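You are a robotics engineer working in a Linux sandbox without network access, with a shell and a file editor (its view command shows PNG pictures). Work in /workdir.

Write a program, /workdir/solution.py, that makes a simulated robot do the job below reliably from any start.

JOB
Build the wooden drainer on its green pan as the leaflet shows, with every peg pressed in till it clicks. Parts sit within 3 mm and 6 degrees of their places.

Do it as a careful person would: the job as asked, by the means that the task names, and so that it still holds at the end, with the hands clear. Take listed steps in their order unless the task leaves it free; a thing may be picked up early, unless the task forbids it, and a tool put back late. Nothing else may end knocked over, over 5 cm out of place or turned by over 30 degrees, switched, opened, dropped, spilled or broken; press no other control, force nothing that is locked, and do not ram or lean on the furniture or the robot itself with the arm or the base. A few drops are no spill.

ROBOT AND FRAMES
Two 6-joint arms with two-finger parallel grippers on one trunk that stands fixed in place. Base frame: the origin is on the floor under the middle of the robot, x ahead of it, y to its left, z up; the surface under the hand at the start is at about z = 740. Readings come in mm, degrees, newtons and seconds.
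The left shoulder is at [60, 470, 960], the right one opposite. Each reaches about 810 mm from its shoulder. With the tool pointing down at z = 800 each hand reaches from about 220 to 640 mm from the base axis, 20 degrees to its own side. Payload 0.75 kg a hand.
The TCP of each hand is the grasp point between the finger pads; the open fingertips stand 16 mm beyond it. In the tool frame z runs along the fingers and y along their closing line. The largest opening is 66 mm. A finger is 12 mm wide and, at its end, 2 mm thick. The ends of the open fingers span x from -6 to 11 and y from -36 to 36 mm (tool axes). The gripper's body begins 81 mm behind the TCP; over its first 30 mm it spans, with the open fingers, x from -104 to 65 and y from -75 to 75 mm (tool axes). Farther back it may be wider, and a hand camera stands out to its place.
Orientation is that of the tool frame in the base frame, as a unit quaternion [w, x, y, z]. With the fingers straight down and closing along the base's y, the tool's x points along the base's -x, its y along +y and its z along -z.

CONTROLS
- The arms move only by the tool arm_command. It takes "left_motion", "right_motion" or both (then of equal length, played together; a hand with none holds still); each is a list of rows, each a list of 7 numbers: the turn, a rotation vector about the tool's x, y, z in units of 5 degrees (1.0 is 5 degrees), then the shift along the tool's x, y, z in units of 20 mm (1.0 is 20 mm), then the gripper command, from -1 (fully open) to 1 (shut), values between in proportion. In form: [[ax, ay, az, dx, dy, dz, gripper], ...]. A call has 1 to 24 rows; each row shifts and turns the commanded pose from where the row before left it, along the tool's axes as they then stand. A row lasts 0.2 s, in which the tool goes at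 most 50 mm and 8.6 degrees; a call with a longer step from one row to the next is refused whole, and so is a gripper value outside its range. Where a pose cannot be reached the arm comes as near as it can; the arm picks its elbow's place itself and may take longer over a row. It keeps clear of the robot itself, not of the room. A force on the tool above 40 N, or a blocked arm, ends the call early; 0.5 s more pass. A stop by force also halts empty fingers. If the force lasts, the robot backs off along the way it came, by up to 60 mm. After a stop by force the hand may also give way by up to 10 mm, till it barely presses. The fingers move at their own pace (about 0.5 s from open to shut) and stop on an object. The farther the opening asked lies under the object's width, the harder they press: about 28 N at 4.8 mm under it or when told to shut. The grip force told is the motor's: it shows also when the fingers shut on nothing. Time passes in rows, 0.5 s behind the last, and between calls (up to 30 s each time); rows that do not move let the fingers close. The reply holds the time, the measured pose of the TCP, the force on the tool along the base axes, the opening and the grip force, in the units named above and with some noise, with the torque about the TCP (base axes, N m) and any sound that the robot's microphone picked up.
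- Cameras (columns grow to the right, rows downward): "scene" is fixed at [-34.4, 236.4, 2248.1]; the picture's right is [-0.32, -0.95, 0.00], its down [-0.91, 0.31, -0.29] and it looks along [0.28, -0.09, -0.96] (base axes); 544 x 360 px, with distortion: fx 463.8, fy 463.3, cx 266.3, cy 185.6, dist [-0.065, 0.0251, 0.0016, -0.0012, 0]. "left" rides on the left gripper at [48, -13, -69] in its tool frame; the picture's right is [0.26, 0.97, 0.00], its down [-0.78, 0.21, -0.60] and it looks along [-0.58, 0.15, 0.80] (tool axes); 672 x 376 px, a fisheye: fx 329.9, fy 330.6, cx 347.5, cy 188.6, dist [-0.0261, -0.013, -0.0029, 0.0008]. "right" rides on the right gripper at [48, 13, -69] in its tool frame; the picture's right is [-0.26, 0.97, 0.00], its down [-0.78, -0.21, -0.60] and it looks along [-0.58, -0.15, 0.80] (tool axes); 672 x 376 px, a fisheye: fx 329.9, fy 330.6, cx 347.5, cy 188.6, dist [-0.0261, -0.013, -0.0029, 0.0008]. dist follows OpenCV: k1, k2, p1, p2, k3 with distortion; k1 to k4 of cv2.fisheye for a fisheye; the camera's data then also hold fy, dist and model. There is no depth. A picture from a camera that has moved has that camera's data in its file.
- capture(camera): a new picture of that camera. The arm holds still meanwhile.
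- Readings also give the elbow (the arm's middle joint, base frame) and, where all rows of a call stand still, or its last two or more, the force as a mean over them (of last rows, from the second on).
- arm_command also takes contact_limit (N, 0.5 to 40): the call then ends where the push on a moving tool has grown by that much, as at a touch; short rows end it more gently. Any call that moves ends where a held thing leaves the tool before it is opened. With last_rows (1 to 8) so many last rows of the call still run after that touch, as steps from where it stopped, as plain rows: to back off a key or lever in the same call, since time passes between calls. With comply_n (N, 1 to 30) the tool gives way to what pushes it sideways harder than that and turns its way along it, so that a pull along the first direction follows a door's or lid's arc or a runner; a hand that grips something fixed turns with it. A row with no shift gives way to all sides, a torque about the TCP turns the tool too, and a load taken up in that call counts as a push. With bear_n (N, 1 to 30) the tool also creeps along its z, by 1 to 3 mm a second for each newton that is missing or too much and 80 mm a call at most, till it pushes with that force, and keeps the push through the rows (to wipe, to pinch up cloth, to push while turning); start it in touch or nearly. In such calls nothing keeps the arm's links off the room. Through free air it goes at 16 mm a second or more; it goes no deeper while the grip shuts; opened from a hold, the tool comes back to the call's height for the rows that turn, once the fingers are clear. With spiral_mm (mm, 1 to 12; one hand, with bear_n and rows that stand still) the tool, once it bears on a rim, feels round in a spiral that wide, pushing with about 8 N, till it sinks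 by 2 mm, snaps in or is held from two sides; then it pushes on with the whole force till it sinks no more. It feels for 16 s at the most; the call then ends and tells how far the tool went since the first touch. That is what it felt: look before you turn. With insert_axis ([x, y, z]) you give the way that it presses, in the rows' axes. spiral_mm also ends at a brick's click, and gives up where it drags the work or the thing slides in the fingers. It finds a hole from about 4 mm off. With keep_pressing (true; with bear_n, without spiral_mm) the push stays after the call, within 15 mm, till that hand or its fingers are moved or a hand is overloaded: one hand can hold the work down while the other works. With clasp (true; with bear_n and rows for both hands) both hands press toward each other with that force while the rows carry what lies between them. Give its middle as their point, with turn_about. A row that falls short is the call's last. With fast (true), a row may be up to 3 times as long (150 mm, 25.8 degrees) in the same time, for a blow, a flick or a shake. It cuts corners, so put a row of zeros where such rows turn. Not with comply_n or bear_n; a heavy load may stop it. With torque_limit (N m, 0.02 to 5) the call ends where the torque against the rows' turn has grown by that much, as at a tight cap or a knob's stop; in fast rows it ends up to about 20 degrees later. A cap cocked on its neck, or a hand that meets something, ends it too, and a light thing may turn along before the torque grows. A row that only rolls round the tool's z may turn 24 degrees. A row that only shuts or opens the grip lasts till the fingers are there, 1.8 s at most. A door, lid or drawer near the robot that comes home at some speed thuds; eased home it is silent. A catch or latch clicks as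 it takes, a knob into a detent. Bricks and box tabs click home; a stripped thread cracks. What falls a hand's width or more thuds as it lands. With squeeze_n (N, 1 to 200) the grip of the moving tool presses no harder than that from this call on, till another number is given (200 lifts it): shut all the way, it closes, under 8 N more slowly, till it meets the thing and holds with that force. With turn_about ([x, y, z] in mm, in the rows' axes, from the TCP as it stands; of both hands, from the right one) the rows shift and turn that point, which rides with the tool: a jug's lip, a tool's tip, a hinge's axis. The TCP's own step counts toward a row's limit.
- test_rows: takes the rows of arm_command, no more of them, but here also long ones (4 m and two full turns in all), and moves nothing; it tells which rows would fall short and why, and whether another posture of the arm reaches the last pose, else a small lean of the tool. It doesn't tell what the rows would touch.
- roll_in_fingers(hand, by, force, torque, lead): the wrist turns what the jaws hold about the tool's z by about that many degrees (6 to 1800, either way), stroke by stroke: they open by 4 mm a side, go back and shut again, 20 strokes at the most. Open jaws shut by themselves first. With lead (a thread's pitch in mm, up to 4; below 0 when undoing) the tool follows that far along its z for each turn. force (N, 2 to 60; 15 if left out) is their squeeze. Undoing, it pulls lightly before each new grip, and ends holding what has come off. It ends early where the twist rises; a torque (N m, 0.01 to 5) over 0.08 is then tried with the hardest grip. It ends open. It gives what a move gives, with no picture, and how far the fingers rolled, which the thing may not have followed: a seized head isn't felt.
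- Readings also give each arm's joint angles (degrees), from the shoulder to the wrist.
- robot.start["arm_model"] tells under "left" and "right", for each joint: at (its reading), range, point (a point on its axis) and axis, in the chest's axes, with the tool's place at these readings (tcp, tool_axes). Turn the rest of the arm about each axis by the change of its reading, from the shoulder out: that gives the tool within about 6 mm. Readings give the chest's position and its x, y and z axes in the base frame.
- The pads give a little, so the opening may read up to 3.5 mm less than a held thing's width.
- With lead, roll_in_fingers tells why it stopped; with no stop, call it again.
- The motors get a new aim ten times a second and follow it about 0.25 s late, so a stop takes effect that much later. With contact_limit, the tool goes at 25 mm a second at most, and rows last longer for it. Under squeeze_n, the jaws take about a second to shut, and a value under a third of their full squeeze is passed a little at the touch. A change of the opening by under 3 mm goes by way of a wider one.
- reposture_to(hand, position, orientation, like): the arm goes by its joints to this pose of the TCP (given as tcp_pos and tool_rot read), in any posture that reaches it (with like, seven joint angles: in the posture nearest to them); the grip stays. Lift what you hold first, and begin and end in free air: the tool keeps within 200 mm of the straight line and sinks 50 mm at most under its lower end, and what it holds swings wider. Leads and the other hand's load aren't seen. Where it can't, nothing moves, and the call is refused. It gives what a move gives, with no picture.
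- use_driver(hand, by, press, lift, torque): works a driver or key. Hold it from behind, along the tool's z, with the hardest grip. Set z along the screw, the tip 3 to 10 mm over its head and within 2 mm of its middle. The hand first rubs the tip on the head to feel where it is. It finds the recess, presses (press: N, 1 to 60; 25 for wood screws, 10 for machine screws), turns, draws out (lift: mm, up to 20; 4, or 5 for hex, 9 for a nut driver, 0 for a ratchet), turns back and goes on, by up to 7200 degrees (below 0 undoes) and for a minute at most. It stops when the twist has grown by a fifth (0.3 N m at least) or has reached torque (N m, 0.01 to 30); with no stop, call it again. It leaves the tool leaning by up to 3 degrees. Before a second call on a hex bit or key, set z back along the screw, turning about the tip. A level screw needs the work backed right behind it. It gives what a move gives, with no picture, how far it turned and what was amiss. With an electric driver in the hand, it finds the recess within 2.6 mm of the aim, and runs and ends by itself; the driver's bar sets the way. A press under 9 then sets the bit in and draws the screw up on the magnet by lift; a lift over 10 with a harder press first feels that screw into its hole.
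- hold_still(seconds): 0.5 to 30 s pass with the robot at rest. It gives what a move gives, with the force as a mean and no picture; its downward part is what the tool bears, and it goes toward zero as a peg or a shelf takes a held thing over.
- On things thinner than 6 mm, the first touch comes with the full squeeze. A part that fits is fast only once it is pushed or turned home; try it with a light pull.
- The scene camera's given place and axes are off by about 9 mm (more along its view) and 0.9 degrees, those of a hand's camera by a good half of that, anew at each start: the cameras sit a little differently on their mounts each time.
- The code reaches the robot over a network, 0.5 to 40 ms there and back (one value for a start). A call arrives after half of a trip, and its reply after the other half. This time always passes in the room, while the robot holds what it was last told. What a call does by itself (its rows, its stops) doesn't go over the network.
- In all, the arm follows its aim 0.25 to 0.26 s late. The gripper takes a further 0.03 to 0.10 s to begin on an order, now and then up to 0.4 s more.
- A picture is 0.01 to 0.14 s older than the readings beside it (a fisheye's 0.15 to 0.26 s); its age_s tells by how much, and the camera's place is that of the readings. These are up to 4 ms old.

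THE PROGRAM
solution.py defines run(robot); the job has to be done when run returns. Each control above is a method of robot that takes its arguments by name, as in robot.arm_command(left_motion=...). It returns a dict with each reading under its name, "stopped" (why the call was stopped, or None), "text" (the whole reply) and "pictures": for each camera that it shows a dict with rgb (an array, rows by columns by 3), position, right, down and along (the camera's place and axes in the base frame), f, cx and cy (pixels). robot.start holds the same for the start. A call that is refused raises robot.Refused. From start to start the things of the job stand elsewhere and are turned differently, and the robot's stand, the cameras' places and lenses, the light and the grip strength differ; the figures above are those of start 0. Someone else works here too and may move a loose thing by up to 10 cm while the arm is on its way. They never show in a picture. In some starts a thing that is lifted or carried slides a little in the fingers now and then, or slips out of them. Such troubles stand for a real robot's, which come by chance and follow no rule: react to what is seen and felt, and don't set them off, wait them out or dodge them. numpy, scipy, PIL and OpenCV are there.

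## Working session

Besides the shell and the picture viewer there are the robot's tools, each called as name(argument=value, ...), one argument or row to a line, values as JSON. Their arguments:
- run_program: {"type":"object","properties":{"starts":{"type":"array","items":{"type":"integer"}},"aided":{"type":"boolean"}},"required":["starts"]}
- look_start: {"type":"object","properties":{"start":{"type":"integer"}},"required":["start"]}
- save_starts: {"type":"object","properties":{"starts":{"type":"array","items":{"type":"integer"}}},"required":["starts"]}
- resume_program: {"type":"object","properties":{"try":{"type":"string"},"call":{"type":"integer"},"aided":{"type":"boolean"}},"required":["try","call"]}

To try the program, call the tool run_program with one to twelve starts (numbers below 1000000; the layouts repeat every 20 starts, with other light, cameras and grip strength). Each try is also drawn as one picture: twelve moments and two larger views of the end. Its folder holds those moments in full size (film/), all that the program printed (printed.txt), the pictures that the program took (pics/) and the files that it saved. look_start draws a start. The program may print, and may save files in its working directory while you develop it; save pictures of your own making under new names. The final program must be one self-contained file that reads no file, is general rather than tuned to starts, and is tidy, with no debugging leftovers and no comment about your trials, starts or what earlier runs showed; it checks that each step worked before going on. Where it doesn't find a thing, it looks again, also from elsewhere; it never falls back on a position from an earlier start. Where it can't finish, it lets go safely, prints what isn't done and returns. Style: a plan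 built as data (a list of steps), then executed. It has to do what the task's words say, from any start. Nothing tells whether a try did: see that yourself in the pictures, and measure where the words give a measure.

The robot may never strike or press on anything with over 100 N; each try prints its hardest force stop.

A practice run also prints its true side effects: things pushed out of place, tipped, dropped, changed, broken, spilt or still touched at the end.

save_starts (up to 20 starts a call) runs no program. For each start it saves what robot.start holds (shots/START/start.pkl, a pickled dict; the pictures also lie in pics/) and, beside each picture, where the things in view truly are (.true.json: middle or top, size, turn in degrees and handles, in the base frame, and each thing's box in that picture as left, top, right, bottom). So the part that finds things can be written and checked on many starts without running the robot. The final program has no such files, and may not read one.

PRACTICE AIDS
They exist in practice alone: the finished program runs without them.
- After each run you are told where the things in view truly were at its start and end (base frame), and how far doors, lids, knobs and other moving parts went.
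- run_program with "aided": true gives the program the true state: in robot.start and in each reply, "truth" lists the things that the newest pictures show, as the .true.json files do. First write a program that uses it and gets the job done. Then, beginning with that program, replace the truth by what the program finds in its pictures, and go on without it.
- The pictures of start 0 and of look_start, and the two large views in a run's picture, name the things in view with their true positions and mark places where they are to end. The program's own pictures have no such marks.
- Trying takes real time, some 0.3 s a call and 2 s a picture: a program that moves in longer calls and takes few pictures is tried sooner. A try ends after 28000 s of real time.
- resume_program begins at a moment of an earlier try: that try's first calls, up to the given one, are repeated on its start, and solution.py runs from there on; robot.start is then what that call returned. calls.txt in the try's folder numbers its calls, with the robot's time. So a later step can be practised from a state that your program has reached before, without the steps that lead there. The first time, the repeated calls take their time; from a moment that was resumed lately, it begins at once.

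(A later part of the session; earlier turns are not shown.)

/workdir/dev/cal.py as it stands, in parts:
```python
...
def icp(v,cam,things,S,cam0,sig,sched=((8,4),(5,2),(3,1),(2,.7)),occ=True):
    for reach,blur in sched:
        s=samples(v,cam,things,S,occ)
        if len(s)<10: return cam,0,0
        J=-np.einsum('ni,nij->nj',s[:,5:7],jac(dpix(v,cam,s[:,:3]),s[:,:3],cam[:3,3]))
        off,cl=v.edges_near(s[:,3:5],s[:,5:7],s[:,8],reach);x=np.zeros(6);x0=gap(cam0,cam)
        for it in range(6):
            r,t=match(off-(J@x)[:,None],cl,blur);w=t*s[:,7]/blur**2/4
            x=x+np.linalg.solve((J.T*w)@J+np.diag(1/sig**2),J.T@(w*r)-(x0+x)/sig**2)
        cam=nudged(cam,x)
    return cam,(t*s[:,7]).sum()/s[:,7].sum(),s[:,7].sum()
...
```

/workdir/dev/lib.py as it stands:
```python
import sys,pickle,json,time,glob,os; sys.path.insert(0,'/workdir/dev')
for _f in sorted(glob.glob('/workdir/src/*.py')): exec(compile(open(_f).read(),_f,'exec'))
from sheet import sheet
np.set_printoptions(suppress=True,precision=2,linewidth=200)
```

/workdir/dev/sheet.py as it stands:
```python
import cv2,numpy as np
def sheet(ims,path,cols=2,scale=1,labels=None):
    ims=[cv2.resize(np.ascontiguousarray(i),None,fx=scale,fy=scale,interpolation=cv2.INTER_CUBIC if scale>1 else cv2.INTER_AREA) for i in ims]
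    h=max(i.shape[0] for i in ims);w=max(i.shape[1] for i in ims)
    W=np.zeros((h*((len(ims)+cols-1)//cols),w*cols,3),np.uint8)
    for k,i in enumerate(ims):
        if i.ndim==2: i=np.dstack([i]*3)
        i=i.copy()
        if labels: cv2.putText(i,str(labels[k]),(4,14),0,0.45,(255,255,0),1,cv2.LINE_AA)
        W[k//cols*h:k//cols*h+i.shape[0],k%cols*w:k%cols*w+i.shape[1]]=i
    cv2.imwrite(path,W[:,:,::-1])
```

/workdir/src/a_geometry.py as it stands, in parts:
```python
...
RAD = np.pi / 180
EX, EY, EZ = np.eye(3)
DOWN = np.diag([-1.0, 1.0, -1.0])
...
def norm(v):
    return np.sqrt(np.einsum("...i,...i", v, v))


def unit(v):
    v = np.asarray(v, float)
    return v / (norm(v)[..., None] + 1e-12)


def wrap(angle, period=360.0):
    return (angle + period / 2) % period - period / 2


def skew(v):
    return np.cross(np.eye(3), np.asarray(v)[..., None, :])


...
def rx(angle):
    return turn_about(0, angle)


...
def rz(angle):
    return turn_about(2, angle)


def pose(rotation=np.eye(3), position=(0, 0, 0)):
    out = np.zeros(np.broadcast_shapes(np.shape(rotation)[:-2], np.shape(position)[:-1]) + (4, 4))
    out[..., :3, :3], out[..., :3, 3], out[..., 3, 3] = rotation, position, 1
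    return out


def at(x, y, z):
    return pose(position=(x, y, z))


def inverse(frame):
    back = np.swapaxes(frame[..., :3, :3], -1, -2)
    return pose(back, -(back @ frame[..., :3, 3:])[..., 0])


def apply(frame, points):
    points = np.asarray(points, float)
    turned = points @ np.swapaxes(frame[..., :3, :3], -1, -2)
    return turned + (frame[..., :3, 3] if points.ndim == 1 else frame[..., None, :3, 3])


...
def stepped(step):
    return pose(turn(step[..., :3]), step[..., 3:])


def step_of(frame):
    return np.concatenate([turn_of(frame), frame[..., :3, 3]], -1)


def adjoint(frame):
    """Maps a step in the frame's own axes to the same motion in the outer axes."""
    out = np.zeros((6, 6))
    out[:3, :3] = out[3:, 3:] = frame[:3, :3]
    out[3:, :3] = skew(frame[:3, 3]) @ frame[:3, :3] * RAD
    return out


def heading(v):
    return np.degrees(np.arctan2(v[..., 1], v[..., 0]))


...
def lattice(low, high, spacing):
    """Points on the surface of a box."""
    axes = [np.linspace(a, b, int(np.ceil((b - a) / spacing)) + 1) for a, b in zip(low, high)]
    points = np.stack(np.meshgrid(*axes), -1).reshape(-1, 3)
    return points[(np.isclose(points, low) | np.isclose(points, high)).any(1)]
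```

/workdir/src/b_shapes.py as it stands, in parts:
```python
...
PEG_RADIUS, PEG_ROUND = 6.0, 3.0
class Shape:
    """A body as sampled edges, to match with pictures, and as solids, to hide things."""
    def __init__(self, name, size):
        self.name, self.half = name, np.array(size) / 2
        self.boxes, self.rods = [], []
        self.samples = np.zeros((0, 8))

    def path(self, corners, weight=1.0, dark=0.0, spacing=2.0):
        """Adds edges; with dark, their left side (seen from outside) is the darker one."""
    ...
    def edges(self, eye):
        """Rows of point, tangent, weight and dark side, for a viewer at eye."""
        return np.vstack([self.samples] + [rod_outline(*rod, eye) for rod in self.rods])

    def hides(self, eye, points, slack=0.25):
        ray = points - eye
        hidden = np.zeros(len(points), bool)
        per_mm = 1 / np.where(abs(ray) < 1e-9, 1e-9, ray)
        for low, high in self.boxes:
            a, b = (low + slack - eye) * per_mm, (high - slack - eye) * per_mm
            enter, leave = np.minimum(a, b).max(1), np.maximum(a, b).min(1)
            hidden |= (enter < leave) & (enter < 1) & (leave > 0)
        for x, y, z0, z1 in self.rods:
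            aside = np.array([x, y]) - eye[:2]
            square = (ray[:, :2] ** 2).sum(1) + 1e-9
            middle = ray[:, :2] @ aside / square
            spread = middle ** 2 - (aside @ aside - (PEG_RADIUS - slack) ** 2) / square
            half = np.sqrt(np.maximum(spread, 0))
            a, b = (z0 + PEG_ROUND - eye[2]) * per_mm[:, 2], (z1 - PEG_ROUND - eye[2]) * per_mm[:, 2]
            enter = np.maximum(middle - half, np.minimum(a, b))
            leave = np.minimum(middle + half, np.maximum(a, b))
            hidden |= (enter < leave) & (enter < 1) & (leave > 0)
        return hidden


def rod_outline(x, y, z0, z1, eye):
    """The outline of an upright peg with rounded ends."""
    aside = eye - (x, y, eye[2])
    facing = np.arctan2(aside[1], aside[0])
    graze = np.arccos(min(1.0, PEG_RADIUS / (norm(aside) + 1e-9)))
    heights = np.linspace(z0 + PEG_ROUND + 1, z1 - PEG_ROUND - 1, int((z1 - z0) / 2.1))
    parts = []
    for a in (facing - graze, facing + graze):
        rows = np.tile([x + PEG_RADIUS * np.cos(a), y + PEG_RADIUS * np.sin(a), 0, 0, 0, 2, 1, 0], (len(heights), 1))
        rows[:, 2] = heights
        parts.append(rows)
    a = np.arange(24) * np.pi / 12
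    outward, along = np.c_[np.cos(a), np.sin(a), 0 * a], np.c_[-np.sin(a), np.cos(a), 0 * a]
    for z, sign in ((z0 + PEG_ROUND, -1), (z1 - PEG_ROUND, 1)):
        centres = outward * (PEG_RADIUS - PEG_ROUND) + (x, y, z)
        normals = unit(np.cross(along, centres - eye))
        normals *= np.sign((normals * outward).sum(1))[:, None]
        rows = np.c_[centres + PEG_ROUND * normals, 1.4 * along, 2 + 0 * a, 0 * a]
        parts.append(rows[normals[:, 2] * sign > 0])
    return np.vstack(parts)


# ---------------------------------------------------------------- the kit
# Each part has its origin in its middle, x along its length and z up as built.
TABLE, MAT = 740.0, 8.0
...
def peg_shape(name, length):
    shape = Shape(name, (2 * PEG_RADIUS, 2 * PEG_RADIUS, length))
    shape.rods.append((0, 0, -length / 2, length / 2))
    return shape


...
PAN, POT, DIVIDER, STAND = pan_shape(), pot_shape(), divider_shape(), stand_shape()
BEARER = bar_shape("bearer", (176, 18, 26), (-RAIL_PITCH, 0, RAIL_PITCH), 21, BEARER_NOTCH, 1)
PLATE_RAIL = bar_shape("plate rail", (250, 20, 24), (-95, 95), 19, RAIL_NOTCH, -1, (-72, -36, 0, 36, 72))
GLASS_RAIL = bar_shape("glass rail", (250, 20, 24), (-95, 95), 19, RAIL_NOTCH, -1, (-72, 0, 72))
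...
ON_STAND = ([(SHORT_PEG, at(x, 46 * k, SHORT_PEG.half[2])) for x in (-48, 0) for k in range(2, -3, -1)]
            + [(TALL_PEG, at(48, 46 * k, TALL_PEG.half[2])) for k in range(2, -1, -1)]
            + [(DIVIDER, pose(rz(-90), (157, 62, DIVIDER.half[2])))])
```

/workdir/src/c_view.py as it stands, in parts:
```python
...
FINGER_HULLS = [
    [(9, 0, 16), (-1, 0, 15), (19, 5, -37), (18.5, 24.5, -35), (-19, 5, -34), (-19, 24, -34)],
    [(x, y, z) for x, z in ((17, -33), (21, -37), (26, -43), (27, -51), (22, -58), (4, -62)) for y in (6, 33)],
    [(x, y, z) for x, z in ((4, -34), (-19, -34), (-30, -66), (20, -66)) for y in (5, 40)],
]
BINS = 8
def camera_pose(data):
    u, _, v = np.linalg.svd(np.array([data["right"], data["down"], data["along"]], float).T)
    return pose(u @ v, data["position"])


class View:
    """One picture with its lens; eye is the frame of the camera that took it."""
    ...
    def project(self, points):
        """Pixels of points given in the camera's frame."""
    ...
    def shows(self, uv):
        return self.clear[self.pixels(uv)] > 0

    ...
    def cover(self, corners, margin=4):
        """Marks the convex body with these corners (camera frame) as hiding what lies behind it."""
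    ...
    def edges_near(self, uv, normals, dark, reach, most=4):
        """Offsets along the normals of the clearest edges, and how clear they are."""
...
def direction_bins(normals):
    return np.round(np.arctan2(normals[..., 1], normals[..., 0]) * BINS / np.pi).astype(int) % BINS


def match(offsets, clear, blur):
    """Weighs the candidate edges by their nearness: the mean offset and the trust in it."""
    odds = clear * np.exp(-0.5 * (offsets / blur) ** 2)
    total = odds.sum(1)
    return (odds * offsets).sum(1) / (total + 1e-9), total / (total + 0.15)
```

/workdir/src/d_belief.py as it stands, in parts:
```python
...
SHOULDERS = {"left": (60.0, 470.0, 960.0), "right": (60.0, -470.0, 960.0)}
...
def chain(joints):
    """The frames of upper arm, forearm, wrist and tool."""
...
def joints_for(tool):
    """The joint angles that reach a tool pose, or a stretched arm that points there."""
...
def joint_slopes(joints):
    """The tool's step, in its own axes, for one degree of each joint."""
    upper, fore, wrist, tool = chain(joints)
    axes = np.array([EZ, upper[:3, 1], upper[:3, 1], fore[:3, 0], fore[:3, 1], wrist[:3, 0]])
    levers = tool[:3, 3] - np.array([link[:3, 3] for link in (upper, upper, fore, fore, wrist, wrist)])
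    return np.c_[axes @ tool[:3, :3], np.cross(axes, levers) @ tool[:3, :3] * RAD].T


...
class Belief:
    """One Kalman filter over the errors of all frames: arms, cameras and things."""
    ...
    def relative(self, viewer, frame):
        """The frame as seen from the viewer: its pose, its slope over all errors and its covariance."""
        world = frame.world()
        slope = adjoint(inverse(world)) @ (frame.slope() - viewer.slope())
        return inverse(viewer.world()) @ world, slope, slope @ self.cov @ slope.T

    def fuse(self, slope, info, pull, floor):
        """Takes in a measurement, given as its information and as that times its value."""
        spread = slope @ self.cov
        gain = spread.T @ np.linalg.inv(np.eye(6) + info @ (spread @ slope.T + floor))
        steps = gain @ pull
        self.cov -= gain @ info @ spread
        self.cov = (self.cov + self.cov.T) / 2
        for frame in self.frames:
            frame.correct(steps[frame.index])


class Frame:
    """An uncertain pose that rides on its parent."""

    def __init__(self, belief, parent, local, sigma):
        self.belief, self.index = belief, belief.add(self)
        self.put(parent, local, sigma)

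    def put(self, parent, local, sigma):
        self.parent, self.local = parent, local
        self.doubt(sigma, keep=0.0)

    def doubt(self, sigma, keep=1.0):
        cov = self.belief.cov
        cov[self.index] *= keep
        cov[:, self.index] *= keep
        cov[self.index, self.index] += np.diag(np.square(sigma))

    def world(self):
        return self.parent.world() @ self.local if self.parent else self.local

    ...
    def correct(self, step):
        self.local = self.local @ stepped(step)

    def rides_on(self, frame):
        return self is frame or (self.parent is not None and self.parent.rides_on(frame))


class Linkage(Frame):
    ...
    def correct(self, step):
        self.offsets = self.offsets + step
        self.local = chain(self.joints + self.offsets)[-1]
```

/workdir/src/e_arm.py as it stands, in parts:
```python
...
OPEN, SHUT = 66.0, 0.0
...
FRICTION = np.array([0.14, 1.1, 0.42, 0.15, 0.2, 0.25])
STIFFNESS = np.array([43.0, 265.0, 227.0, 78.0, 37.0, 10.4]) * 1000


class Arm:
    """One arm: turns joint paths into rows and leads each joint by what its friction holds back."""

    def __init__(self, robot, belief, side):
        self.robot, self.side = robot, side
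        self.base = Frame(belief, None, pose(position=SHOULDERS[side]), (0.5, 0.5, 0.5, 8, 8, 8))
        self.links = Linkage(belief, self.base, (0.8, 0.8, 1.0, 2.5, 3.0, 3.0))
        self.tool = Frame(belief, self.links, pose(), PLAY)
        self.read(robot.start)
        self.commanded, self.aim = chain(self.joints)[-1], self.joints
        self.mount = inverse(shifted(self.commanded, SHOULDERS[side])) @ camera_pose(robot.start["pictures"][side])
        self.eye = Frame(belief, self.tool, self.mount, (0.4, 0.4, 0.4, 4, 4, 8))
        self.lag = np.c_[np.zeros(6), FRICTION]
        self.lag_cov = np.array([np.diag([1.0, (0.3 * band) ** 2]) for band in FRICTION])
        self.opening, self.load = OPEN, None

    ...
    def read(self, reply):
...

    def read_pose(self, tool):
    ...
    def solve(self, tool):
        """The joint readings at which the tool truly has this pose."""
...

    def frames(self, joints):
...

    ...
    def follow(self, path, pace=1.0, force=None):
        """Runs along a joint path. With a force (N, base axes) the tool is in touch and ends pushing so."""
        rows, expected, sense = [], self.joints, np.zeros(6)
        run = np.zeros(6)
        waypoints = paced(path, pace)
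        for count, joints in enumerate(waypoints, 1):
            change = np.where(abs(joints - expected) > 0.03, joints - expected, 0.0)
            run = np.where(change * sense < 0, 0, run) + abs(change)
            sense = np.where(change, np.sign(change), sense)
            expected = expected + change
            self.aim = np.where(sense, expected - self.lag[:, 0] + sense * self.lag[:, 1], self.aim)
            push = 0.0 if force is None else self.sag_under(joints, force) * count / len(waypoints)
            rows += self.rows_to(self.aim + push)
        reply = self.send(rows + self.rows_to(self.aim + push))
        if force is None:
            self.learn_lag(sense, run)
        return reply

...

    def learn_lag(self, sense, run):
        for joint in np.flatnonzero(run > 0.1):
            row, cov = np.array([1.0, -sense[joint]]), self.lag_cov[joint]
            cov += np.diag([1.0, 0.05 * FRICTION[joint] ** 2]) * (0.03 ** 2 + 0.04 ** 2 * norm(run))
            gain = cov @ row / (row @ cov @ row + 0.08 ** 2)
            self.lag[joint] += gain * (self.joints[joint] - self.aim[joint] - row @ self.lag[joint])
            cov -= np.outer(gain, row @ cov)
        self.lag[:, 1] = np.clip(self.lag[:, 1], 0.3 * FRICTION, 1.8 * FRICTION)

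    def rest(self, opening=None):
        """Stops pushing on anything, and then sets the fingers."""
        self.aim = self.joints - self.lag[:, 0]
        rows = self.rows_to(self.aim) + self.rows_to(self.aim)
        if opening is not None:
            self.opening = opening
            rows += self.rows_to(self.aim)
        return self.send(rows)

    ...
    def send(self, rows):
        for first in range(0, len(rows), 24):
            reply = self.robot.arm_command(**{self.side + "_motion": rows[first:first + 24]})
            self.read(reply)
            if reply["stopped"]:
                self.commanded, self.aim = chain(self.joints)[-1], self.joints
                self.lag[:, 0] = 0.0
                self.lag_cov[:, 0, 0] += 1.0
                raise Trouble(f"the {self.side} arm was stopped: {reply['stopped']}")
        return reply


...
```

```bash
cd /workdir; python - <<'E'
s=open('src/e_arm.py').read()
a=s.index('class Arm:')
s=s[:a]+'''class Lag:
    """Learns how far each joint rests from its command: an offset, and a band of friction around it."""

    def __init__(self, commanded):
        self.offset, self.band = np.zeros(6), FRICTION.copy()
        self.cov = np.diag(np.r_[np.zeros(6), 0.1 + 0.3 * FRICTION, 0.3 * FRICTION] ** 2)
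        self.lose_command(commanded, (0.8, 0.8, 0.3, 4, 4, 7))

    def lose_command(self, commanded, sigma):
        self.cov[:6] = self.cov[:, :6] = 0
        self.cov[:6, :6] = adjoint(commanded) * np.square(sigma) @ adjoint(commanded).T

    @staticmethod
    def load(joints):
        return np.r_[1, 0.2 + norm(chain(joints)[2][:2, 3]) / 550, 1, 1, 1, 1]

    def lead(self, joints, sense):
        return (sense * self.band - self.offset) * self.load(joints)

    def learn(self, joints, aim, sense, run):
        """Takes in where a free move ended; returns the correction of the commanded pose."""
        moved, load = run > 0.1, np.diag(self.load(joints))
        drift = np.r_[np.zeros(6), 0.3 + FRICTION, 0.5 * FRICTION]
        self.cov += np.diag(drift ** 2) * (0.05 ** 2 + 0.04 ** 2 * min(norm(run), 50))
        by_command = np.linalg.pinv(joint_slopes(aim)) @ adjoint(inverse(chain(aim)[-1]))
        slope = np.c_[by_command, load, -sense * load][moved]
        gain = self.cov @ slope.T @ np.linalg.inv(slope @ self.cov @ slope.T + np.diag(JITTER[moved] ** 2))
        step = gain @ (joints - aim + self.lead(joints, sense))[moved]
        self.cov -= gain @ slope @ self.cov
        self.offset += step[6:12]
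        self.band = np.clip(self.band + step[12:], 0.3 * FRICTION, 2 * FRICTION)
        return stepped(step[:6])


'''+s[a:]
s=s.replace('''        self.lag = np.c_[np.zeros(6), FRICTION]
        self.lag_cov = np.array([np.diag([1.0, (0.3 * band) ** 2]) for band in FRICTION])
''','''        self.lag = Lag(self.commanded)
''').replace("expected - self.lag[:, 0] + sense * self.lag[:, 1]","expected + self.lag.lead(expected, sense)")
s=s.replace('''            self.learn_lag(sense, run)
''','''            self.commanded = self.lag.learn(self.joints, self.aim, sense, run) @ self.commanded
            self.aim = joints_for(self.commanded)
''')
a=s.index('    def learn_lag');b=s.index('    def rest(')
s=s[:a]+s[b:]
s=s.replace("self.aim = self.joints - self.lag[:, 0]","self.aim = self.joints + self.lag.lead(self.joints, 0)")
s=s.replace('''                self.lag[:, 0] = 0.0
                self.lag_cov[:, 0, 0] += 1.0
''','''                self.lag.lose_command(self.commanded, (0.5, 0.5, 0.5, 4, 4, 4))
''')
s=s.replace("STIFFNESS =","JITTER = np.array([0.05, 0.1, 0.1, 0.15, 0.15, 0.1])\nSTIFFNESS =")
open('src/e_arm.py','w').write(s)
E
cat > src/f_fit.py <<'E'
# ---------------------------------------------------------------- matching shapes with a picture

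Fit = namedtuple("Fit", "placed info pull floor score seen share")


class Matcher:
    """Fits a rigid group of bodies to a view.

    Bodies are (shape, pose in the group's frame), blockers (shape, pose in the camera's
    frame), and "placed" is always the group's pose in the camera's frame.
    """

    def __init__(self, view, bodies, blockers=()):
        self.view, self.bodies, self.blockers = view, bodies, list(blockers)

    def samples(self, placed):
        """The edge samples that no body hides, and the weight that they have without the blockers."""
        rows = []
        for shape, local in self.bodies:
            edges = shape.edges(inverse(placed @ local)[:3, 3])
            rows.append(np.c_[apply(local, edges[:, :3]), edges[:, 3:6] @ local[:3, :3].T, edges[:, 6:]])
        rows = self.unhidden(np.vstack(rows), placed, [(shape, placed @ local) for shape, local in self.bodies])
        ahead = unit(apply(placed, rows[:, :3]))[:, 2] > 0.4
        return self.unhidden(rows[ahead], placed, self.blockers), rows[:, 6].sum()

    @staticmethod
    def unhidden(rows, placed, blockers):
        for shape, where in blockers:
            back = inverse(where)
            rows = rows[~shape.hides(back[:3, 3], apply(back @ placed, rows[:, :3]))]
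        return rows

    def linearise(self, placed, rows):
        """Pixels, edge normals, the pixels' slopes over a step of the group, and weights."""
        points = apply(placed, rows[:, :3])
        uv = self.view.project(points)
        by_shift = np.stack([self.view.project(points + 0.01 * axis) - uv for axis in placed[:3, :3].T], -1) / 0.01
        tangents = np.einsum("nij,nj->ni", by_shift, rows[:, 3:6])
        slopes = np.concatenate([-by_shift @ skew(rows[:, :3]) * RAD, by_shift], -1)
        return uv, unit(tangents[:, ::-1] * (1, -1)), slopes, rows[:, 6] * np.minimum(norm(tangents) / 4, 1)

    def fit(self, placed, cov):
        """The best fit within the covariance, or None where too little can be seen."""
        rows = self.samples(placed)[0]
        uv, normals, slopes, weights = self.linearise(placed, rows)
        shown = self.view.shows(uv)
        if weights[shown].sum() < 6:
            return None
        spread = np.sqrt(np.einsum("nij,jk,nik->n", slopes[shown], cov, slopes[shown]).mean())
        starts = [np.zeros(6)]
        if spread > 2.5:
            near = weights * (abs(uv - (self.view.width / 2, self.view.height / 2))
                              < np.array([self.view.width, self.view.height]) / 2 + spread).all(1)
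            starts = starts * int(spread < 8) + self.search(uv, normals, slopes, near, cov, spread)
        results = [self.refine(placed, cov, start) for start in starts]
        return max(results, key=lambda result: result[0])[1]

    def search(self, uv, normals, slopes, weights, cov, spread):
        """A few unlike steps that lay the edges on edges of the picture."""
        random = np.random.default_rng(0)
        bins = direction_bins(normals)
        odds = weights / np.sqrt(np.bincount(bins, weights, BINS) + 0.03 * weights.sum())[bins]
        chosen = np.searchsorted(np.cumsum(odds), (np.arange(200) + 0.5) / 200 * odds.sum())
        root = np.linalg.cholesky(cov)
        moves = (slopes[chosen] @ root).reshape(-1, 6).T
        tries = random.normal(size=(int(np.clip(20 * spread ** 2, 600, 5000)), 6)) * 1.2
        for reach in [r for r in (8, 4) if r < spread] + [2, 2]:
            spots = uv[chosen] + (tries @ moves).reshape(len(tries), -1, 2)
            scores = self.view.edge_map(reach)[(bins[chosen],) + self.view.pixels(spots)].mean(1)
            best = tries[np.argsort(0.002 * norm(tries) ** 2 - scores)[:30]]
            scatter = np.linalg.cholesky(np.linalg.inv(moves @ moves.T / 200 / (0.4 * reach) ** 2 + 4 * np.eye(6)))
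            tries = np.vstack([best, np.repeat(best, 30, 0) + random.normal(size=(900, 6)) @ scatter.T])
        kept = []
        for one in best:
            if all(abs((one - other) @ moves).max() > 5 for other in kept):
                kept.append(one)
        return [root @ one for one in kept[:2]]

    def refine(self, expected, cov, step):
        prior = np.linalg.inv(cov)
        for reach, blur, afresh in ((6, 2.5, True), (4, 1.3, False), (2, 0.8, True)):
            placed = expected @ stepped(step)
            if afresh:
                rows, whole = self.samples(placed)
                rows = rows[self.view.shows(self.view.project(apply(placed, rows[:, :3])))]
                if len(rows) < 6:
                    return -np.inf, None
            uv, normals, slopes, weights = self.linearise(placed, rows)
            slopes = np.einsum("ni,nij->nj", normals, slopes)
            offsets, clear = self.view.edges_near(uv, normals, rows[:, 7], reach)
            change = np.zeros(6)
            for _ in range(6):
                miss, trust = match(offsets - (slopes @ change)[:, None], clear, blur)
                weighted = slopes.T * (trust * weights / (2 * blur) ** 2)
                info = weighted @ slopes
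                pull = weighted @ miss + info @ (step + change)
                change = np.linalg.solve(info + prior, pull) - step
            step = step_of(stepped(step) @ stepped(change))
        placed = expected @ stepped(step)
        fit = Fit(placed, info, pull - info @ np.linalg.solve(info + prior, pull),
                  self.floor(placed, rows, uv, normals, trust * weights + 1e-9),
                  self.score(rows, weights, trust), weights.sum(), rows[:, 6].sum() / whole)
        return fit.score * min(1, fit.seen / 20) - 0.003 * step @ prior @ step, fit

    @staticmethod
    def score(rows, weights, trust):
        """The share of edges borne out, with extra weight on those across the weakest axis."""
        across = weights[:, None] * (1 - unit(rows[:, 3:6]) ** 2)
        overall = trust @ weights / weights.sum()
        return np.sqrt(overall * ((trust @ across + 2 * overall) / (across.sum(0) + 2)).min())

    @staticmethod
    def floor(placed, rows, uv, normals, weights):
        """The error of a fit that more samples would not lessen."""
        middle = np.average(rows[:, :3], 0, weights)
        ray = middle - inverse(placed)[:3, 3]
        extent = np.sqrt(np.average((normals * (uv - np.average(uv, 0, weights))).sum(1) ** 2, 0, weights))
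        cov = np.diag(np.repeat([0.1 + 6 / (extent + 5), 0.1 + norm(ray) / 1500], 3) ** 2)
        cov[3:, 3:] += np.outer(ray, ray) * (0.002 + 0.25 / (extent + 1)) ** 2
        return adjoint(at(*middle)) @ cov @ adjoint(at(*middle)).T


def proposals(view, camera, bodies, rest, yaws, low, high, count):
    """Poses, between the corners low and high, at which the top edges of the resting group show best."""
    cell, headings = 3.0, 12
    above = pose(DOWN, (0, 0, 1e5))
    rows = Matcher(view, bodies).samples(inverse(above) @ rest)[0]
    points, tangents = apply(rest, rows[:, :3]), rows[:, 3:6] @ rest[:3, :3].T
    top = (points[:, 2] > points[:, 2].max() - 2) & (abs(unit(tangents)[:, 2]) < 0.5)
    points, tangents = points[top], tangents[top]
    sector = np.round(heading(tangents) / 90).astype(int) % 2
    odds = np.cumsum(1 / np.sqrt(np.bincount(sector)[sector]))
    chosen = np.searchsorted(odds, (np.arange(64) + 0.5) / 64 * odds[-1])
    points, tangents = points[chosen], tangents[chosen]
    rim = int(norm(points[:, :2]).max() / cell) + 2
    nx, ny = ((np.asarray(high) - low) / cell).astype(int) + 1
    x, y = np.meshgrid(low[0] + cell * np.arange(-rim, nx + rim), low[1] + cell * np.arange(-rim, ny + rim), indexing="ij")
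    ground = apply(inverse(camera), np.stack([x, y, np.full_like(x, points[0, 2])], -1))
    uv = view.project(ground)
    by_x, by_y = (view.project(ground + camera[axis, :3]) - uv for axis in (0, 1))
    edge_map, pixels, layers = view.edge_map(3 if view.fisheye else 1), view.pixels(uv), []
    for a in np.arange(headings) * np.pi / headings:
        along = by_x * np.cos(a) + by_y * np.sin(a)
        layers.append(edge_map[(direction_bins(along[..., ::-1] * (1, -1)),) + pixels])
    scores = np.zeros((len(yaws), nx, ny), np.float32)
    for total, yaw in zip(scores, yaws):
        cells = np.round(points @ rz(yaw).T / cell).astype(int) + rim
        for (i, j, _), k in zip(cells, np.round((heading(tangents) + yaw) * headings / 180).astype(int) % headings):
            total += layers[k][i:i + nx, j:j + ny]
    best, found = scores.max(0), []
    for _ in range(count):
        i, j = np.unravel_index(best.argmax(), best.shape)
        found.append((best[i, j] / 64, pose(rz(yaws[scores[:, i, j].argmax()]), (low[0] + cell * i, low[1] + cell * j, 0)) @ rest))
        best[max(i - 4, 0):i + 5, max(j - 4, 0):j + 5] = -1
    return found
E
python - <<'E'
s=open('/workdir/src/b_shapes.py').read()
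a=s.index('    def hides');b=s.index('def rod_outline')
s=s[:a]+'''    def hides(self, eye, points, slack=0.25):
        """Which of the points a viewer at eye cannot see for this body."""
        ray = points - eye
        per_mm = 1 / np.where(abs(ray) < 1e-9, 1e-9, ray)

        def meets(enter, leave):
            return (enter < leave) & (enter < 1) & (leave > 0)

        def meets_box(low, high):
            a, b = ((low - eye) * per_mm).T, ((high - eye) * per_mm).T
            return meets(np.maximum.reduce(list(np.minimum(a, b))), np.minimum.reduce(list(np.maximum(a, b))))

        hidden = np.zeros(len(points), bool)
        if not meets_box(-self.half, self.half).any():
            return hidden
        for low, high in self.boxes:
            hidden |= meets_box(low + slack, high - slack)
        if self.round:
            square = (ray[:, :2] ** 2).sum(1) + 1e-9
            middle = -ray[:, :2] @ eye[:2] / square
            half = np.sqrt(np.maximum(middle ** 2 - (eye[:2] @ eye[:2] - (PEG_RADIUS - slack) ** 2) / square, 0))
            a, b = ((k * (self.half[2] - PEG_ROUND) - eye[2]) * per_mm[:, 2] for k in (-1, 1))
            hidden |= meets(np.maximum(middle - half, np.minimum(a, b)), np.minimum(middle + half, np.maximum(a, b)))
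        return hidden


'''+s[b:]
a=s.index('def rod_outline');b=s.index('# ---------------------------------------------------------------- the kit')
s=s[:a]+'''def peg_outline(half_length, eye):
    """The outline of a peg with rounded ends, as edge samples."""
    shank = half_length - PEG_ROUND
    facing = np.arctan2(eye[1], eye[0])
    graze = np.arccos(min(1.0, PEG_RADIUS / (norm(eye[:2]) + 1e-9)))
    heights = np.linspace(1 - shank, shank - 1, int(shank))
    parts = []
    for a in (facing - graze, facing + graze):
        rows = np.tile([PEG_RADIUS * np.cos(a), PEG_RADIUS * np.sin(a), 0, 0, 0, 2, 1, 0], (len(heights), 1))
        rows[:, 2] = heights
        parts.append(rows)
    a = np.arange(24) * np.pi / 12
    outward, along = np.c_[np.cos(a), np.sin(a), 0 * a], np.c_[-np.sin(a), np.cos(a), 0 * a]
    for sign in (-1, 1):
        centres = outward * (PEG_RADIUS - PEG_ROUND) + sign * shank * EZ
        normals = unit(np.cross(along, centres - eye))
        normals *= np.sign((normals * outward).sum(1))[:, None]
        rows = np.c_[centres + PEG_ROUND * normals, 1.4 * along, 2 + 0 * a, 0 * a]
        parts.append(rows[normals[:, 2] * sign > 0])
    return np.vstack(parts)


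'''+s[b:]
s=s.replace("self.boxes, self.rods = [], []","self.boxes, self.round, self.holes = [], False, ()")
s=s.replace("return np.vstack([self.samples] + [rod_outline(*rod, eye) for rod in self.rods])","return peg_outline(self.half[2], eye) if self.round else self.samples")
s=s.replace("shape.rods.append((0, 0, -length / 2, length / 2))","shape.round = True")
open('/workdir/src/b_shapes.py','w').write(s)
E
```

```text
(no output)
```

```bash
cd /workdir; cat > src/g_scene.py <<'E'
# ---------------------------------------------------------------- the scene

HAND_BOXES = [((-27, -76, -122), (27, 76, -78)), ((-27, -55, -78), (27, 55, -60)), ((27, -27, -98), (66, 27, -60)),
              ((-106, -24, -142), (-27, 24, -92)), ((-28, -32, -230), (28, 32, -122))]
FINGER_EDGE = [(-19.06, 4.95, -34), (-10, 2.42, -9), (-1.1, -0.12, 15), (8.9, 0.29, 16), (16.87, 20.54, -26.5)]
LINK_RADIUS = 36.0
FLAT = np.array([0.05, 0.05, 8, 50, 50, 0.2])
ANYHOW = np.array([8.0, 8, 8, 50, 50, 8])
SNUG = np.array([0.5, 0.5, 0.5, 0.4, 0.4, 0.4])
TRUSTED = 0.45


def finger_shape(side):
    shape = Shape("finger", (0, 0, 0))
    shape.path(np.array(FINGER_EDGE) * (1, side, 1), 1, -side, spacing=1.0)
    return shape


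FINGERS = {side: finger_shape(side) for side in (-1, 1)}


class Thing(Frame):
    def __init__(self, belief, shape):
        super().__init__(belief, None, pose(), np.zeros(6))
        self.shape, self.name, self.found = shape, shape.name, False


class Scene:
    """What the robot knows of its arms and of the things, kept up to date from pictures."""

    def __init__(self, robot):
        self.robot, self.belief, self.things = robot, Belief(), []
        self.left, self.right = self.arms = [Arm(robot, self.belief, side) for side in SHOULDERS]
        self.overhead = Frame(self.belief, None, camera_pose(robot.start["pictures"]["scene"]), (0.7, 0.7, 0.7, 7, 7, 14))
        self.pan, self.stand, self.pot = map(self.add, (PAN, STAND, POT))
        self.bars = [self.add(shape) for shape in (GLASS_RAIL, PLATE_RAIL, PLATE_RAIL, BEARER, BEARER)]
        for shape, local in ON_STAND:
            self.add(shape).put(self.stand, local, SNUG)
        self.divider = self.things[-1]

    def add(self, shape):
        self.things.append(Thing(self.belief, shape))
        return self.things[-1]

    def other(self, arm):
        return self.left if arm is self.right else self.right

    def capture(self, arm=None):
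        name = arm.side if arm else "scene"
        return self.view_of(arm, self.robot.capture(camera=name)["pictures"][name])

    def view_of(self, arm, data):
        """The picture as a view, with the robot's own parts masked out."""
        view = View(arm.eye if arm else self.overhead, data)
        if arm:
            arm.read_pose(camera_pose(data) @ inverse(arm.mount))
            if not arm.load and len(arm.calibrated) < 6:
                self.calibrate(arm, view)
        for each in self.arms:
            tool = self.belief.relative(view.eye, each.tool)[0]
            for side, hull in itertools.product((-1, 1), FINGER_HULLS):
                view.cover(apply(tool, (hull + EY * each.width / 2) * (1, side, 1)), 4 if arm else 1)
            if each is not arm:
                back = inverse(view.eye.world())
                upper, fore = (back @ link for link in each.frames(each.joints)[:2])
                parts = [(tool, box) for box in HAND_BOXES]
                parts += [(upper, ((-30, -35, 0), (70, 35, 330))), (fore, ((-30, -45, -45), (330, 45, 45)))]
                for link, (low, high) in parts:
                    view.cover(apply(link, lattice(low, high, 1000)), 4 if arm else 2)
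        return view

    def calibrate(self, arm, view):
        """Places the hand's camera by the outline of the fingers."""
        fingers = [(shape, at(0, side * arm.width / 2, 0)) for side, shape in FINGERS.items()]
        placed, _, cov = self.belief.relative(view.eye, arm.tool)
        fit = Matcher(view, fingers).fit(placed, cov + np.diag(SNUG ** 2))
        if fit and fit.score > 0.5:
            self.fuse(view, arm.tool, fit)
            arm.calibrated.append(arm.width)

    def fuse(self, view, frame, fit):
        self.belief.fuse(view.eye, frame, fit.placed, fit.info, fit.pull, fit.floor)

    def matcher(self, view, thing, alone=False):
        """Matches the thing, and unless alone all that rides on it; the other things may hide it."""
        group = [each for each in self.things if each is thing or (not alone and each.rides_on(thing))]
        to_thing, to_camera = inverse(thing.world()), inverse(view.eye.world())
        return Matcher(view, [(each.shape, to_thing @ each.world()) for each in group],
                       [(each.shape, to_camera @ each.world()) for each in self.things if each.found and each not in group])

    def track(self, view, thing, alone=False, slack=None):
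        """Follows the thing in the view. True if it is there, False if not, None if that cannot be seen.

        With slack, it may have moved by about that step.
        """
        placed, _, cov = self.belief.relative(view.eye, thing)
        if slack is not None:
            cov = cov + np.diag(np.square(slack))
        fit = self.matcher(view, thing, alone).fit(placed, 1.5 * cov + np.diag((SNUG / 2) ** 2))
        if fit is None or fit.seen < 12:
            return None
        if fit.score < TRUSTED:
            return False if fit.share > 0.3 else None
        if slack is not None:
            thing.doubt(slack)
        self.fuse(view, thing, fit)
        return True

    def sightings(self, view, thing, rest, yaws, low, high, count, sigma):
        """Fits of the thing, resting in this way anywhere between low and high."""
        camera, matcher = view.eye.world(), self.matcher(view, thing)
        fits = [matcher.fit(inverse(camera) @ where, np.diag(np.square(sigma)))
                for _, where in proposals(view, camera, matcher.bodies, rest, yaws, low, high, count)]
        return [fit for fit in fits if fit]
E
python - <<'E'
s=open('/workdir/src/d_belief.py').read()
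a=s.index('    def fuse(');b=s.index('class Frame')
s=s[:a]+'''    def fuse(self, viewer, frame, measured, info, pull, floor):
        """Takes in a measured relative pose, with its information, the pull left at it and its least error."""
        total = np.zeros(len(self.cov))
        for _ in range(4):
            expected, slope, cov = self.relative(viewer, frame)
            gain = self.cov @ slope.T @ np.linalg.inv(np.eye(6) + info @ (cov + floor))
            steps = gain @ (pull + info @ (step_of(inverse(expected) @ measured) + slope @ total)) - total
            total += steps
            for each in self.frames:
                each.correct(steps[each.index])
            if abs(steps).max() < 0.5:
                break
        self.cov -= gain @ info @ (slope @ self.cov)
        self.cov = (self.cov + self.cov.T) / 2


'''+s[b:]
open('/workdir/src/d_belief.py','w').write(s)
s=open('/workdir/src/e_arm.py').read()
s=s.replace("self.opening, self.load = OPEN, None","self.opening, self.load, self.calibrated = OPEN, None, []")
open('/workdir/src/e_arm.py','w').write(s)
E
cat >> dev/lib.py <<'E'
exec(open('/workdir/dev/drawing.py').read())
def unpack(r):
    r=dict(r);r['pictures']={k:dict(p,rgb=cv2.imdecode(p['rgb'],1)) for k,p in r['pictures'].items()};return r
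class Obj: pass
def survey(s):
    L=pickle.load(open(f'/workdir/data/survey{s}.pkl','rb'));r=Obj();r.start=unpack(L[0][1]);return r,L[1:18]
def truths(s):
    seen={}
    for c in ['scene','left','right']:
        for t in json.load(open(f'/workdir/shots/{s%20}/pics/000_{c}.true.json'))['things']: seen[(t['name'],tuple(t['centre']))]=t
    return list(seen.values())
E
cat > dev/drawing.py <<'E'
def overlay(scene,view,things=None,sc=1,fits=None,mask=True):
    im=(255*(view.data['rgb']/255.)**.7).astype(np.uint8)
    if mask: im[view.clear==0,2]=150
    if sc>1: im=cv2.resize(im,None,fx=sc,fy=sc,interpolation=cv2.INTER_CUBIC)
    if fits is None: fits=[(scene.matcher(view,t,True),scene.belief.relative(view.eye,t)[0]) for t in (things or scene.things) if t.found]
    for m,placed in fits:
        rows=m.samples(placed)[0]
        if not len(rows): continue
        uv,n,_,w=m.linearise(placed,rows);ok=view.shows(uv)
        if not ok.any(): continue
        off,cl=view.edges_near(uv[ok],n[ok],rows[ok,7],2);r,t=match(off,cl,.8)
        p=((uv[ok]+.5)*sc).astype(int);im[p[:,1],p[:,0]]=np.where(t[:,None]>.4,(0,255,0),(255,0,0))
    return im
E
python - <<'E'
exec(open('/workdir/dev/lib.py').read())
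ims=[]
r,L=survey(1);S=Scene(r)
for e in L:
    if e[0]=='move': getattr(S,e[1]).read(e[5])
    else:
        v=S.view_of(getattr(S,e[1],None),unpack(e[2])['pictures'][e[1]]);ims.append(overlay(S,v))
sheet(ims,'view/a.png',2,.85)
E
```

```text
(no output)
```

View /workdir/view/a.png

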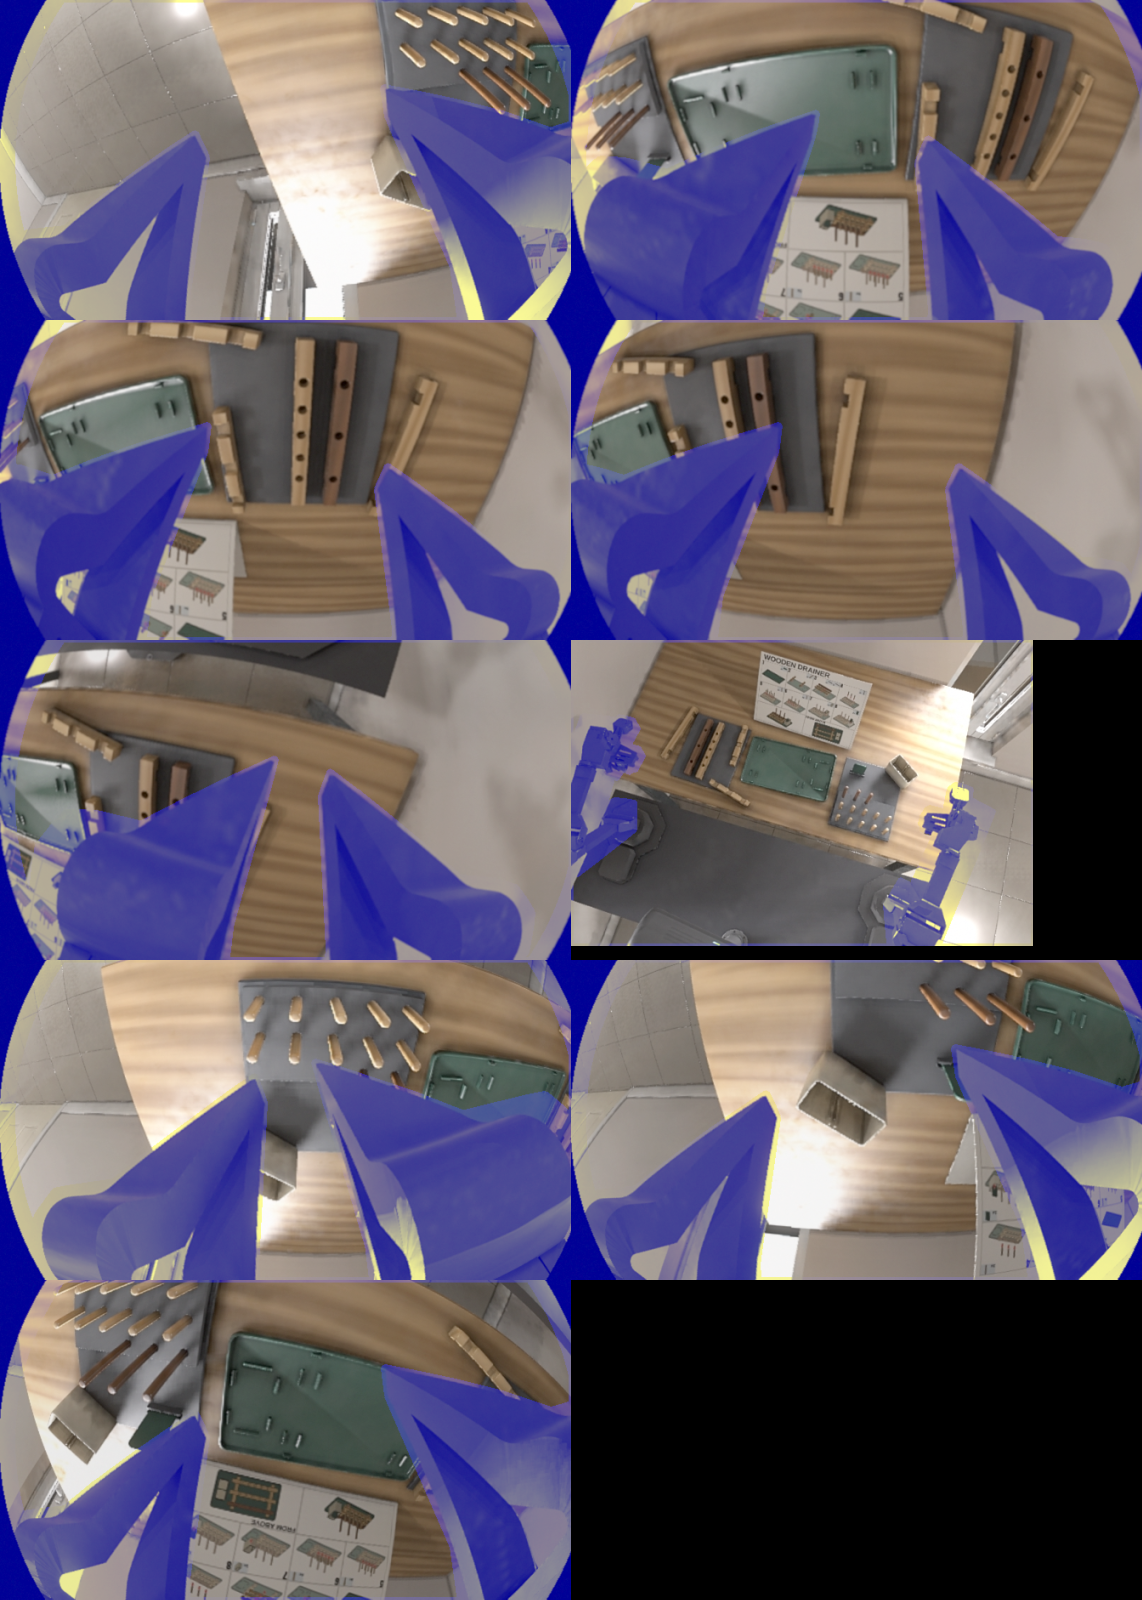

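```bash
cd /workdir; cat >> dev/lib.py <<'E'
KEY={'pan':'pan','bearer':'bearer','plate rail':'plate rail','glass rail':'glass rail','pot':'cutlery','divider':'divider'}
def true_of(s,name):
    T=truths(s)
    if name=='peg stand':
        c=[t for t in T if 'divider' in t['name']][0]['centre'];return [(np.array([c[0]-157,c[1]-62,748]),0,0)]
    return [(np.array(t['centre']),t['yaw']+90*(name in('bearer','pot')),t['tilt']) for t in T if KEY[name] in t['name']]
E
cat > dev/det0.py <<'E'
exec(open('/workdir/dev/lib.py').read())
cv2.setNumThreads(1)
def job(s):
    r,L=survey(s);S=Scene(r);out=[];k=-1
    for e in L:
        if e[0]=='move': getattr(S,e[1]).read(e[5]);continue
        k+=1;v=S.view_of(getattr(S,e[1],None),unpack(e[2])['pictures'][e[1]])
        todo=[]
        if k in(1,5,8): todo+=[(S.pan,0,np.arange(0,180,2),(300,-200),(700,300))]
        if k in(5,6): todo+=[(S.stand,0,np.arange(-10,11,2),(250,-500),(650,-100))]
        if k in(5,7): todo+=[(S.pot,0,np.arange(0,180,4),(250,-650),(800,-150))]
        if k in(2,3,5): todo+=[(t,r_,np.arange(0,360 if r_==90 else 180,2),(230,-150),(750,800)) for t in (S.bars[0],S.bars[1],S.bars[3]) for r_ in (0,90,180)]
        for t,roll,yaws,lo,hi in todo:
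            z=TABLE+(7 if t is S.pan else 8 if t is S.stand else 5+abs(rx(roll)@t.shape.half)[2]);t0=time.process_time()
            F=S.sightings(v,t,pose(rx(roll),(0,0,z)),yaws,lo,hi,4,(3,2,1.5,3,3,5));dt=time.process_time()-t0
            for i,f in enumerate(F):
                W=v.eye.world()@f.placed
                d=min((norm(W[:2,3]-c[:2])+2*abs(wrap(heading(W[:3,0])-y,180))+(abs(tl-roll)>45)*100) for c,y,tl in true_of(s,t.name))
                out.append((s,k,t.name,roll,i,f.score,f.seen,f.share,d,dt,W))
    return out
from multiprocessing import Pool
R=sum(Pool(2).map(job,range(12)),[]);pickle.dump(R,open('/tmp/det.pkl','wb'))
for n in ('pan','peg stand','pot','bearer','plate rail','glass rail'):
    for sc in(0,1):
        r=[x for x in R if x[2]==n and (x[1]==5)==sc and x[7]>.6];best={}
        for x in r:
            if x[8]<45: key=x[:2]+tuple((x[10][:2,3]/40).round());best[key]=max(best.get(key,0),x[5])
        print(n,sc,'t',np.mean([x[9] for x in r]).round(2),'good',np.sort(list(best.values()))[:14],len(best),'bad',[(x[0],x[1],x[3],round(float(x[5]),2)) for x in sorted(r,key=lambda x:-x[5]) if x[8]>=45][:5])
E
export OMP_NUM_THREADS=1 OPENBLAS_NUM_THREADS=1; time python dev/det0.py
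```

```text
pan 0 t 0.33 good [0.32 0.33 0.34 0.37 0.4  0.4  0.41 0.41 0.42 0.42 0.42 0.43 0.43 0.43] 29 bad [(0, 1, 0, 0.63), (0, 1, 0, 0.61), (4, 8, 0, 0.55), (10, 8, 0, 0.54), (4, 1, 0, 0.51)]
pan 1 t 0.22 good [0.43 0.46 0.46 0.48 0.48 0.48 0.48 0.49 0.5  0.52 0.52 0.53 0.53 0.54] 24 bad [(7, 5, 0, 0.51), (6, 5, 0, 0.51), (9, 5, 0, 0.5), (2, 5, 0, 0.5), (10, 5, 0, 0.49)]
peg stand 0 t 0.35 good [0.42] 1 bad [(6, 6, 0, 0.36), (0, 6, 0, 0.35), (0, 6, 0, 0.35), (10, 6, 0, 0.34), (1, 6, 0, 0.33)]
peg stand 1 t 0.16 good [0.38 0.46 0.51 0.79 0.84] 5 bad [(1, 5, 0, 0.5), (0, 5, 0, 0.49), (0, 5, 0, 0.48), (7, 5, 0, 0.47), (8, 5, 0, 0.46)]
pot 0 t 0.16 good [0.41 0.42 0.44 0.57 0.67 0.69 0.72 0.72 0.72 0.73 0.74 0.75 0.76 0.77] 14 bad [(5, 7, 0, 0.52), (4, 7, 0, 0.51), (7, 7, 0, 0.51), (6, 7, 0, 0.5), (1, 7, 0, 0.5)]
pot 1 t 0.08 good [0.56 0.68 0.73 0.76 0.76 0.78 0.79 0.81 0.82 0.82 0.82 0.84] 12 bad [(3, 5, 0, 0.68), (1, 5, 0, 0.66), (9, 5, 0, 0.65), (7, 5, 0, 0.64), (8, 5, 0, 0.64)]
bearer 0 t 0.23 good [0.42 0.43 0.5  0.54 0.56 0.64 0.66 0.66 0.67 0.68 0.69 0.7  0.71 0.71] 31 bad [(8, 2, 180, 0.82), (6, 2, 180, 0.82), (5, 2, 180, 0.81), (0, 3, 180, 0.79), (10, 3, 180, 0.79)]
bearer 1 t 0.16 good [0.54 0.6  0.63 0.65 0.67 0.7  0.7  0.71 0.72 0.72 0.73 0.74 0.74 0.74] 20 bad [(9, 5, 180, 0.83), (4, 5, 180, 0.83), (4, 5, 180, 0.81), (0, 5, 180, 0.81), (9, 5, 180, 0.8)]
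plate rail 0 t 0.25 good [0.53 0.56 0.56 0.57 0.58 0.58 0.6  0.6  0.6  0.61 0.61 0.62 0.62 0.62] 57 bad [(5, 3, 0, 0.81), (0, 2, 0, 0.78), (0, 3, 0, 0.74), (0, 2, 0, 0.7), (3, 2, 0, 0.68)]
plate rail 1 t 0.18 good [0.66 0.67 0.71 0.74 0.75 0.78 0.78 0.8  0.8  0.8  0.81 0.81 0.81 0.82] 18 bad [(6, 5, 0, 0.82), (6, 5, 90, 0.72), (9, 5, 90, 0.69), (11, 5, 0, 0.68), (4, 5, 90, 0.67)]
glass rail 0 t 0.26 good [0.54 0.73 0.73 0.74 0.75 0.75 0.77 0.78 0.78 0.78 0.78 0.79 0.79 0.79] 24 bad [(0, 3, 0, 0.86), (3, 3, 0, 0.84), (9, 2, 0, 0.84), (5, 3, 0, 0.84), (6, 3, 0, 0.83)]
glass rail 1 t 0.18 good [0.46 0.74 0.76 0.79 0.81 0.83 0.83] 7 bad [(4, 5, 0, 0.84), (9, 5, 0, 0.83), (10, 5, 0, 0.82), (7, 5, 0, 0.81), (11, 5, 0, 0.81)]
real	0m52.151s
user	1m40.653s
sys	0m1.244s
```

```bash
cd /workdir; cat >> dev/lib.py <<'E'
def survey_view(s,want):
    r,L=survey(s);S=Scene(r);k=-1
    for e in L:
        if e[0]=='move': getattr(S,e[1]).read(e[5]);continue
        k+=1;v=S.view_of(getattr(S,e[1],None),unpack(e[2])['pictures'][e[1]])
        if k==want: return S,v
E
python - <<'E'
exec(open('/workdir/dev/lib.py').read())
R=pickle.load(open('/tmp/det.pkl','rb'));ims=[]
for s,k in((1,8),(6,1),(3,8)):
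    S,v=survey_view(s,k);x=max([x for x in R if x[:3]==(s,k,'pan')],key=lambda x:x[5]);m=S.matcher(v,S.pan)
    F=[m.fit(inverse(v.eye.world())@x[10]@pose(rz(a)),np.diag(np.square((3,2,1.5,3,3,8)))) for a in(0,180)]
    print(x[5],[f.score for f in F]);f=max(F,key=lambda f:f.score)
    c=v.project(f.placed[:3,3]).astype(int)*3;o=overlay(S,v,sc=3,fits=[(m,f.placed)],mask=False)
    ims.append(o[max(c[1]-270,0):c[1]+230,max(c[0]-550,0):c[0]+550])
sheet(ims,'view/a.png',1)
E
```

```text
0.4465166674424689 [np.float64(0.446556500386516), np.float64(0.7479386659874431)]
0.5008977387195356 [np.float64(0.5226829403730665), np.float64(0.3901557013331278)]
0.47311557777110086 [np.float64(0.4743689212013406), np.float64(0.7154442869276727)]
```

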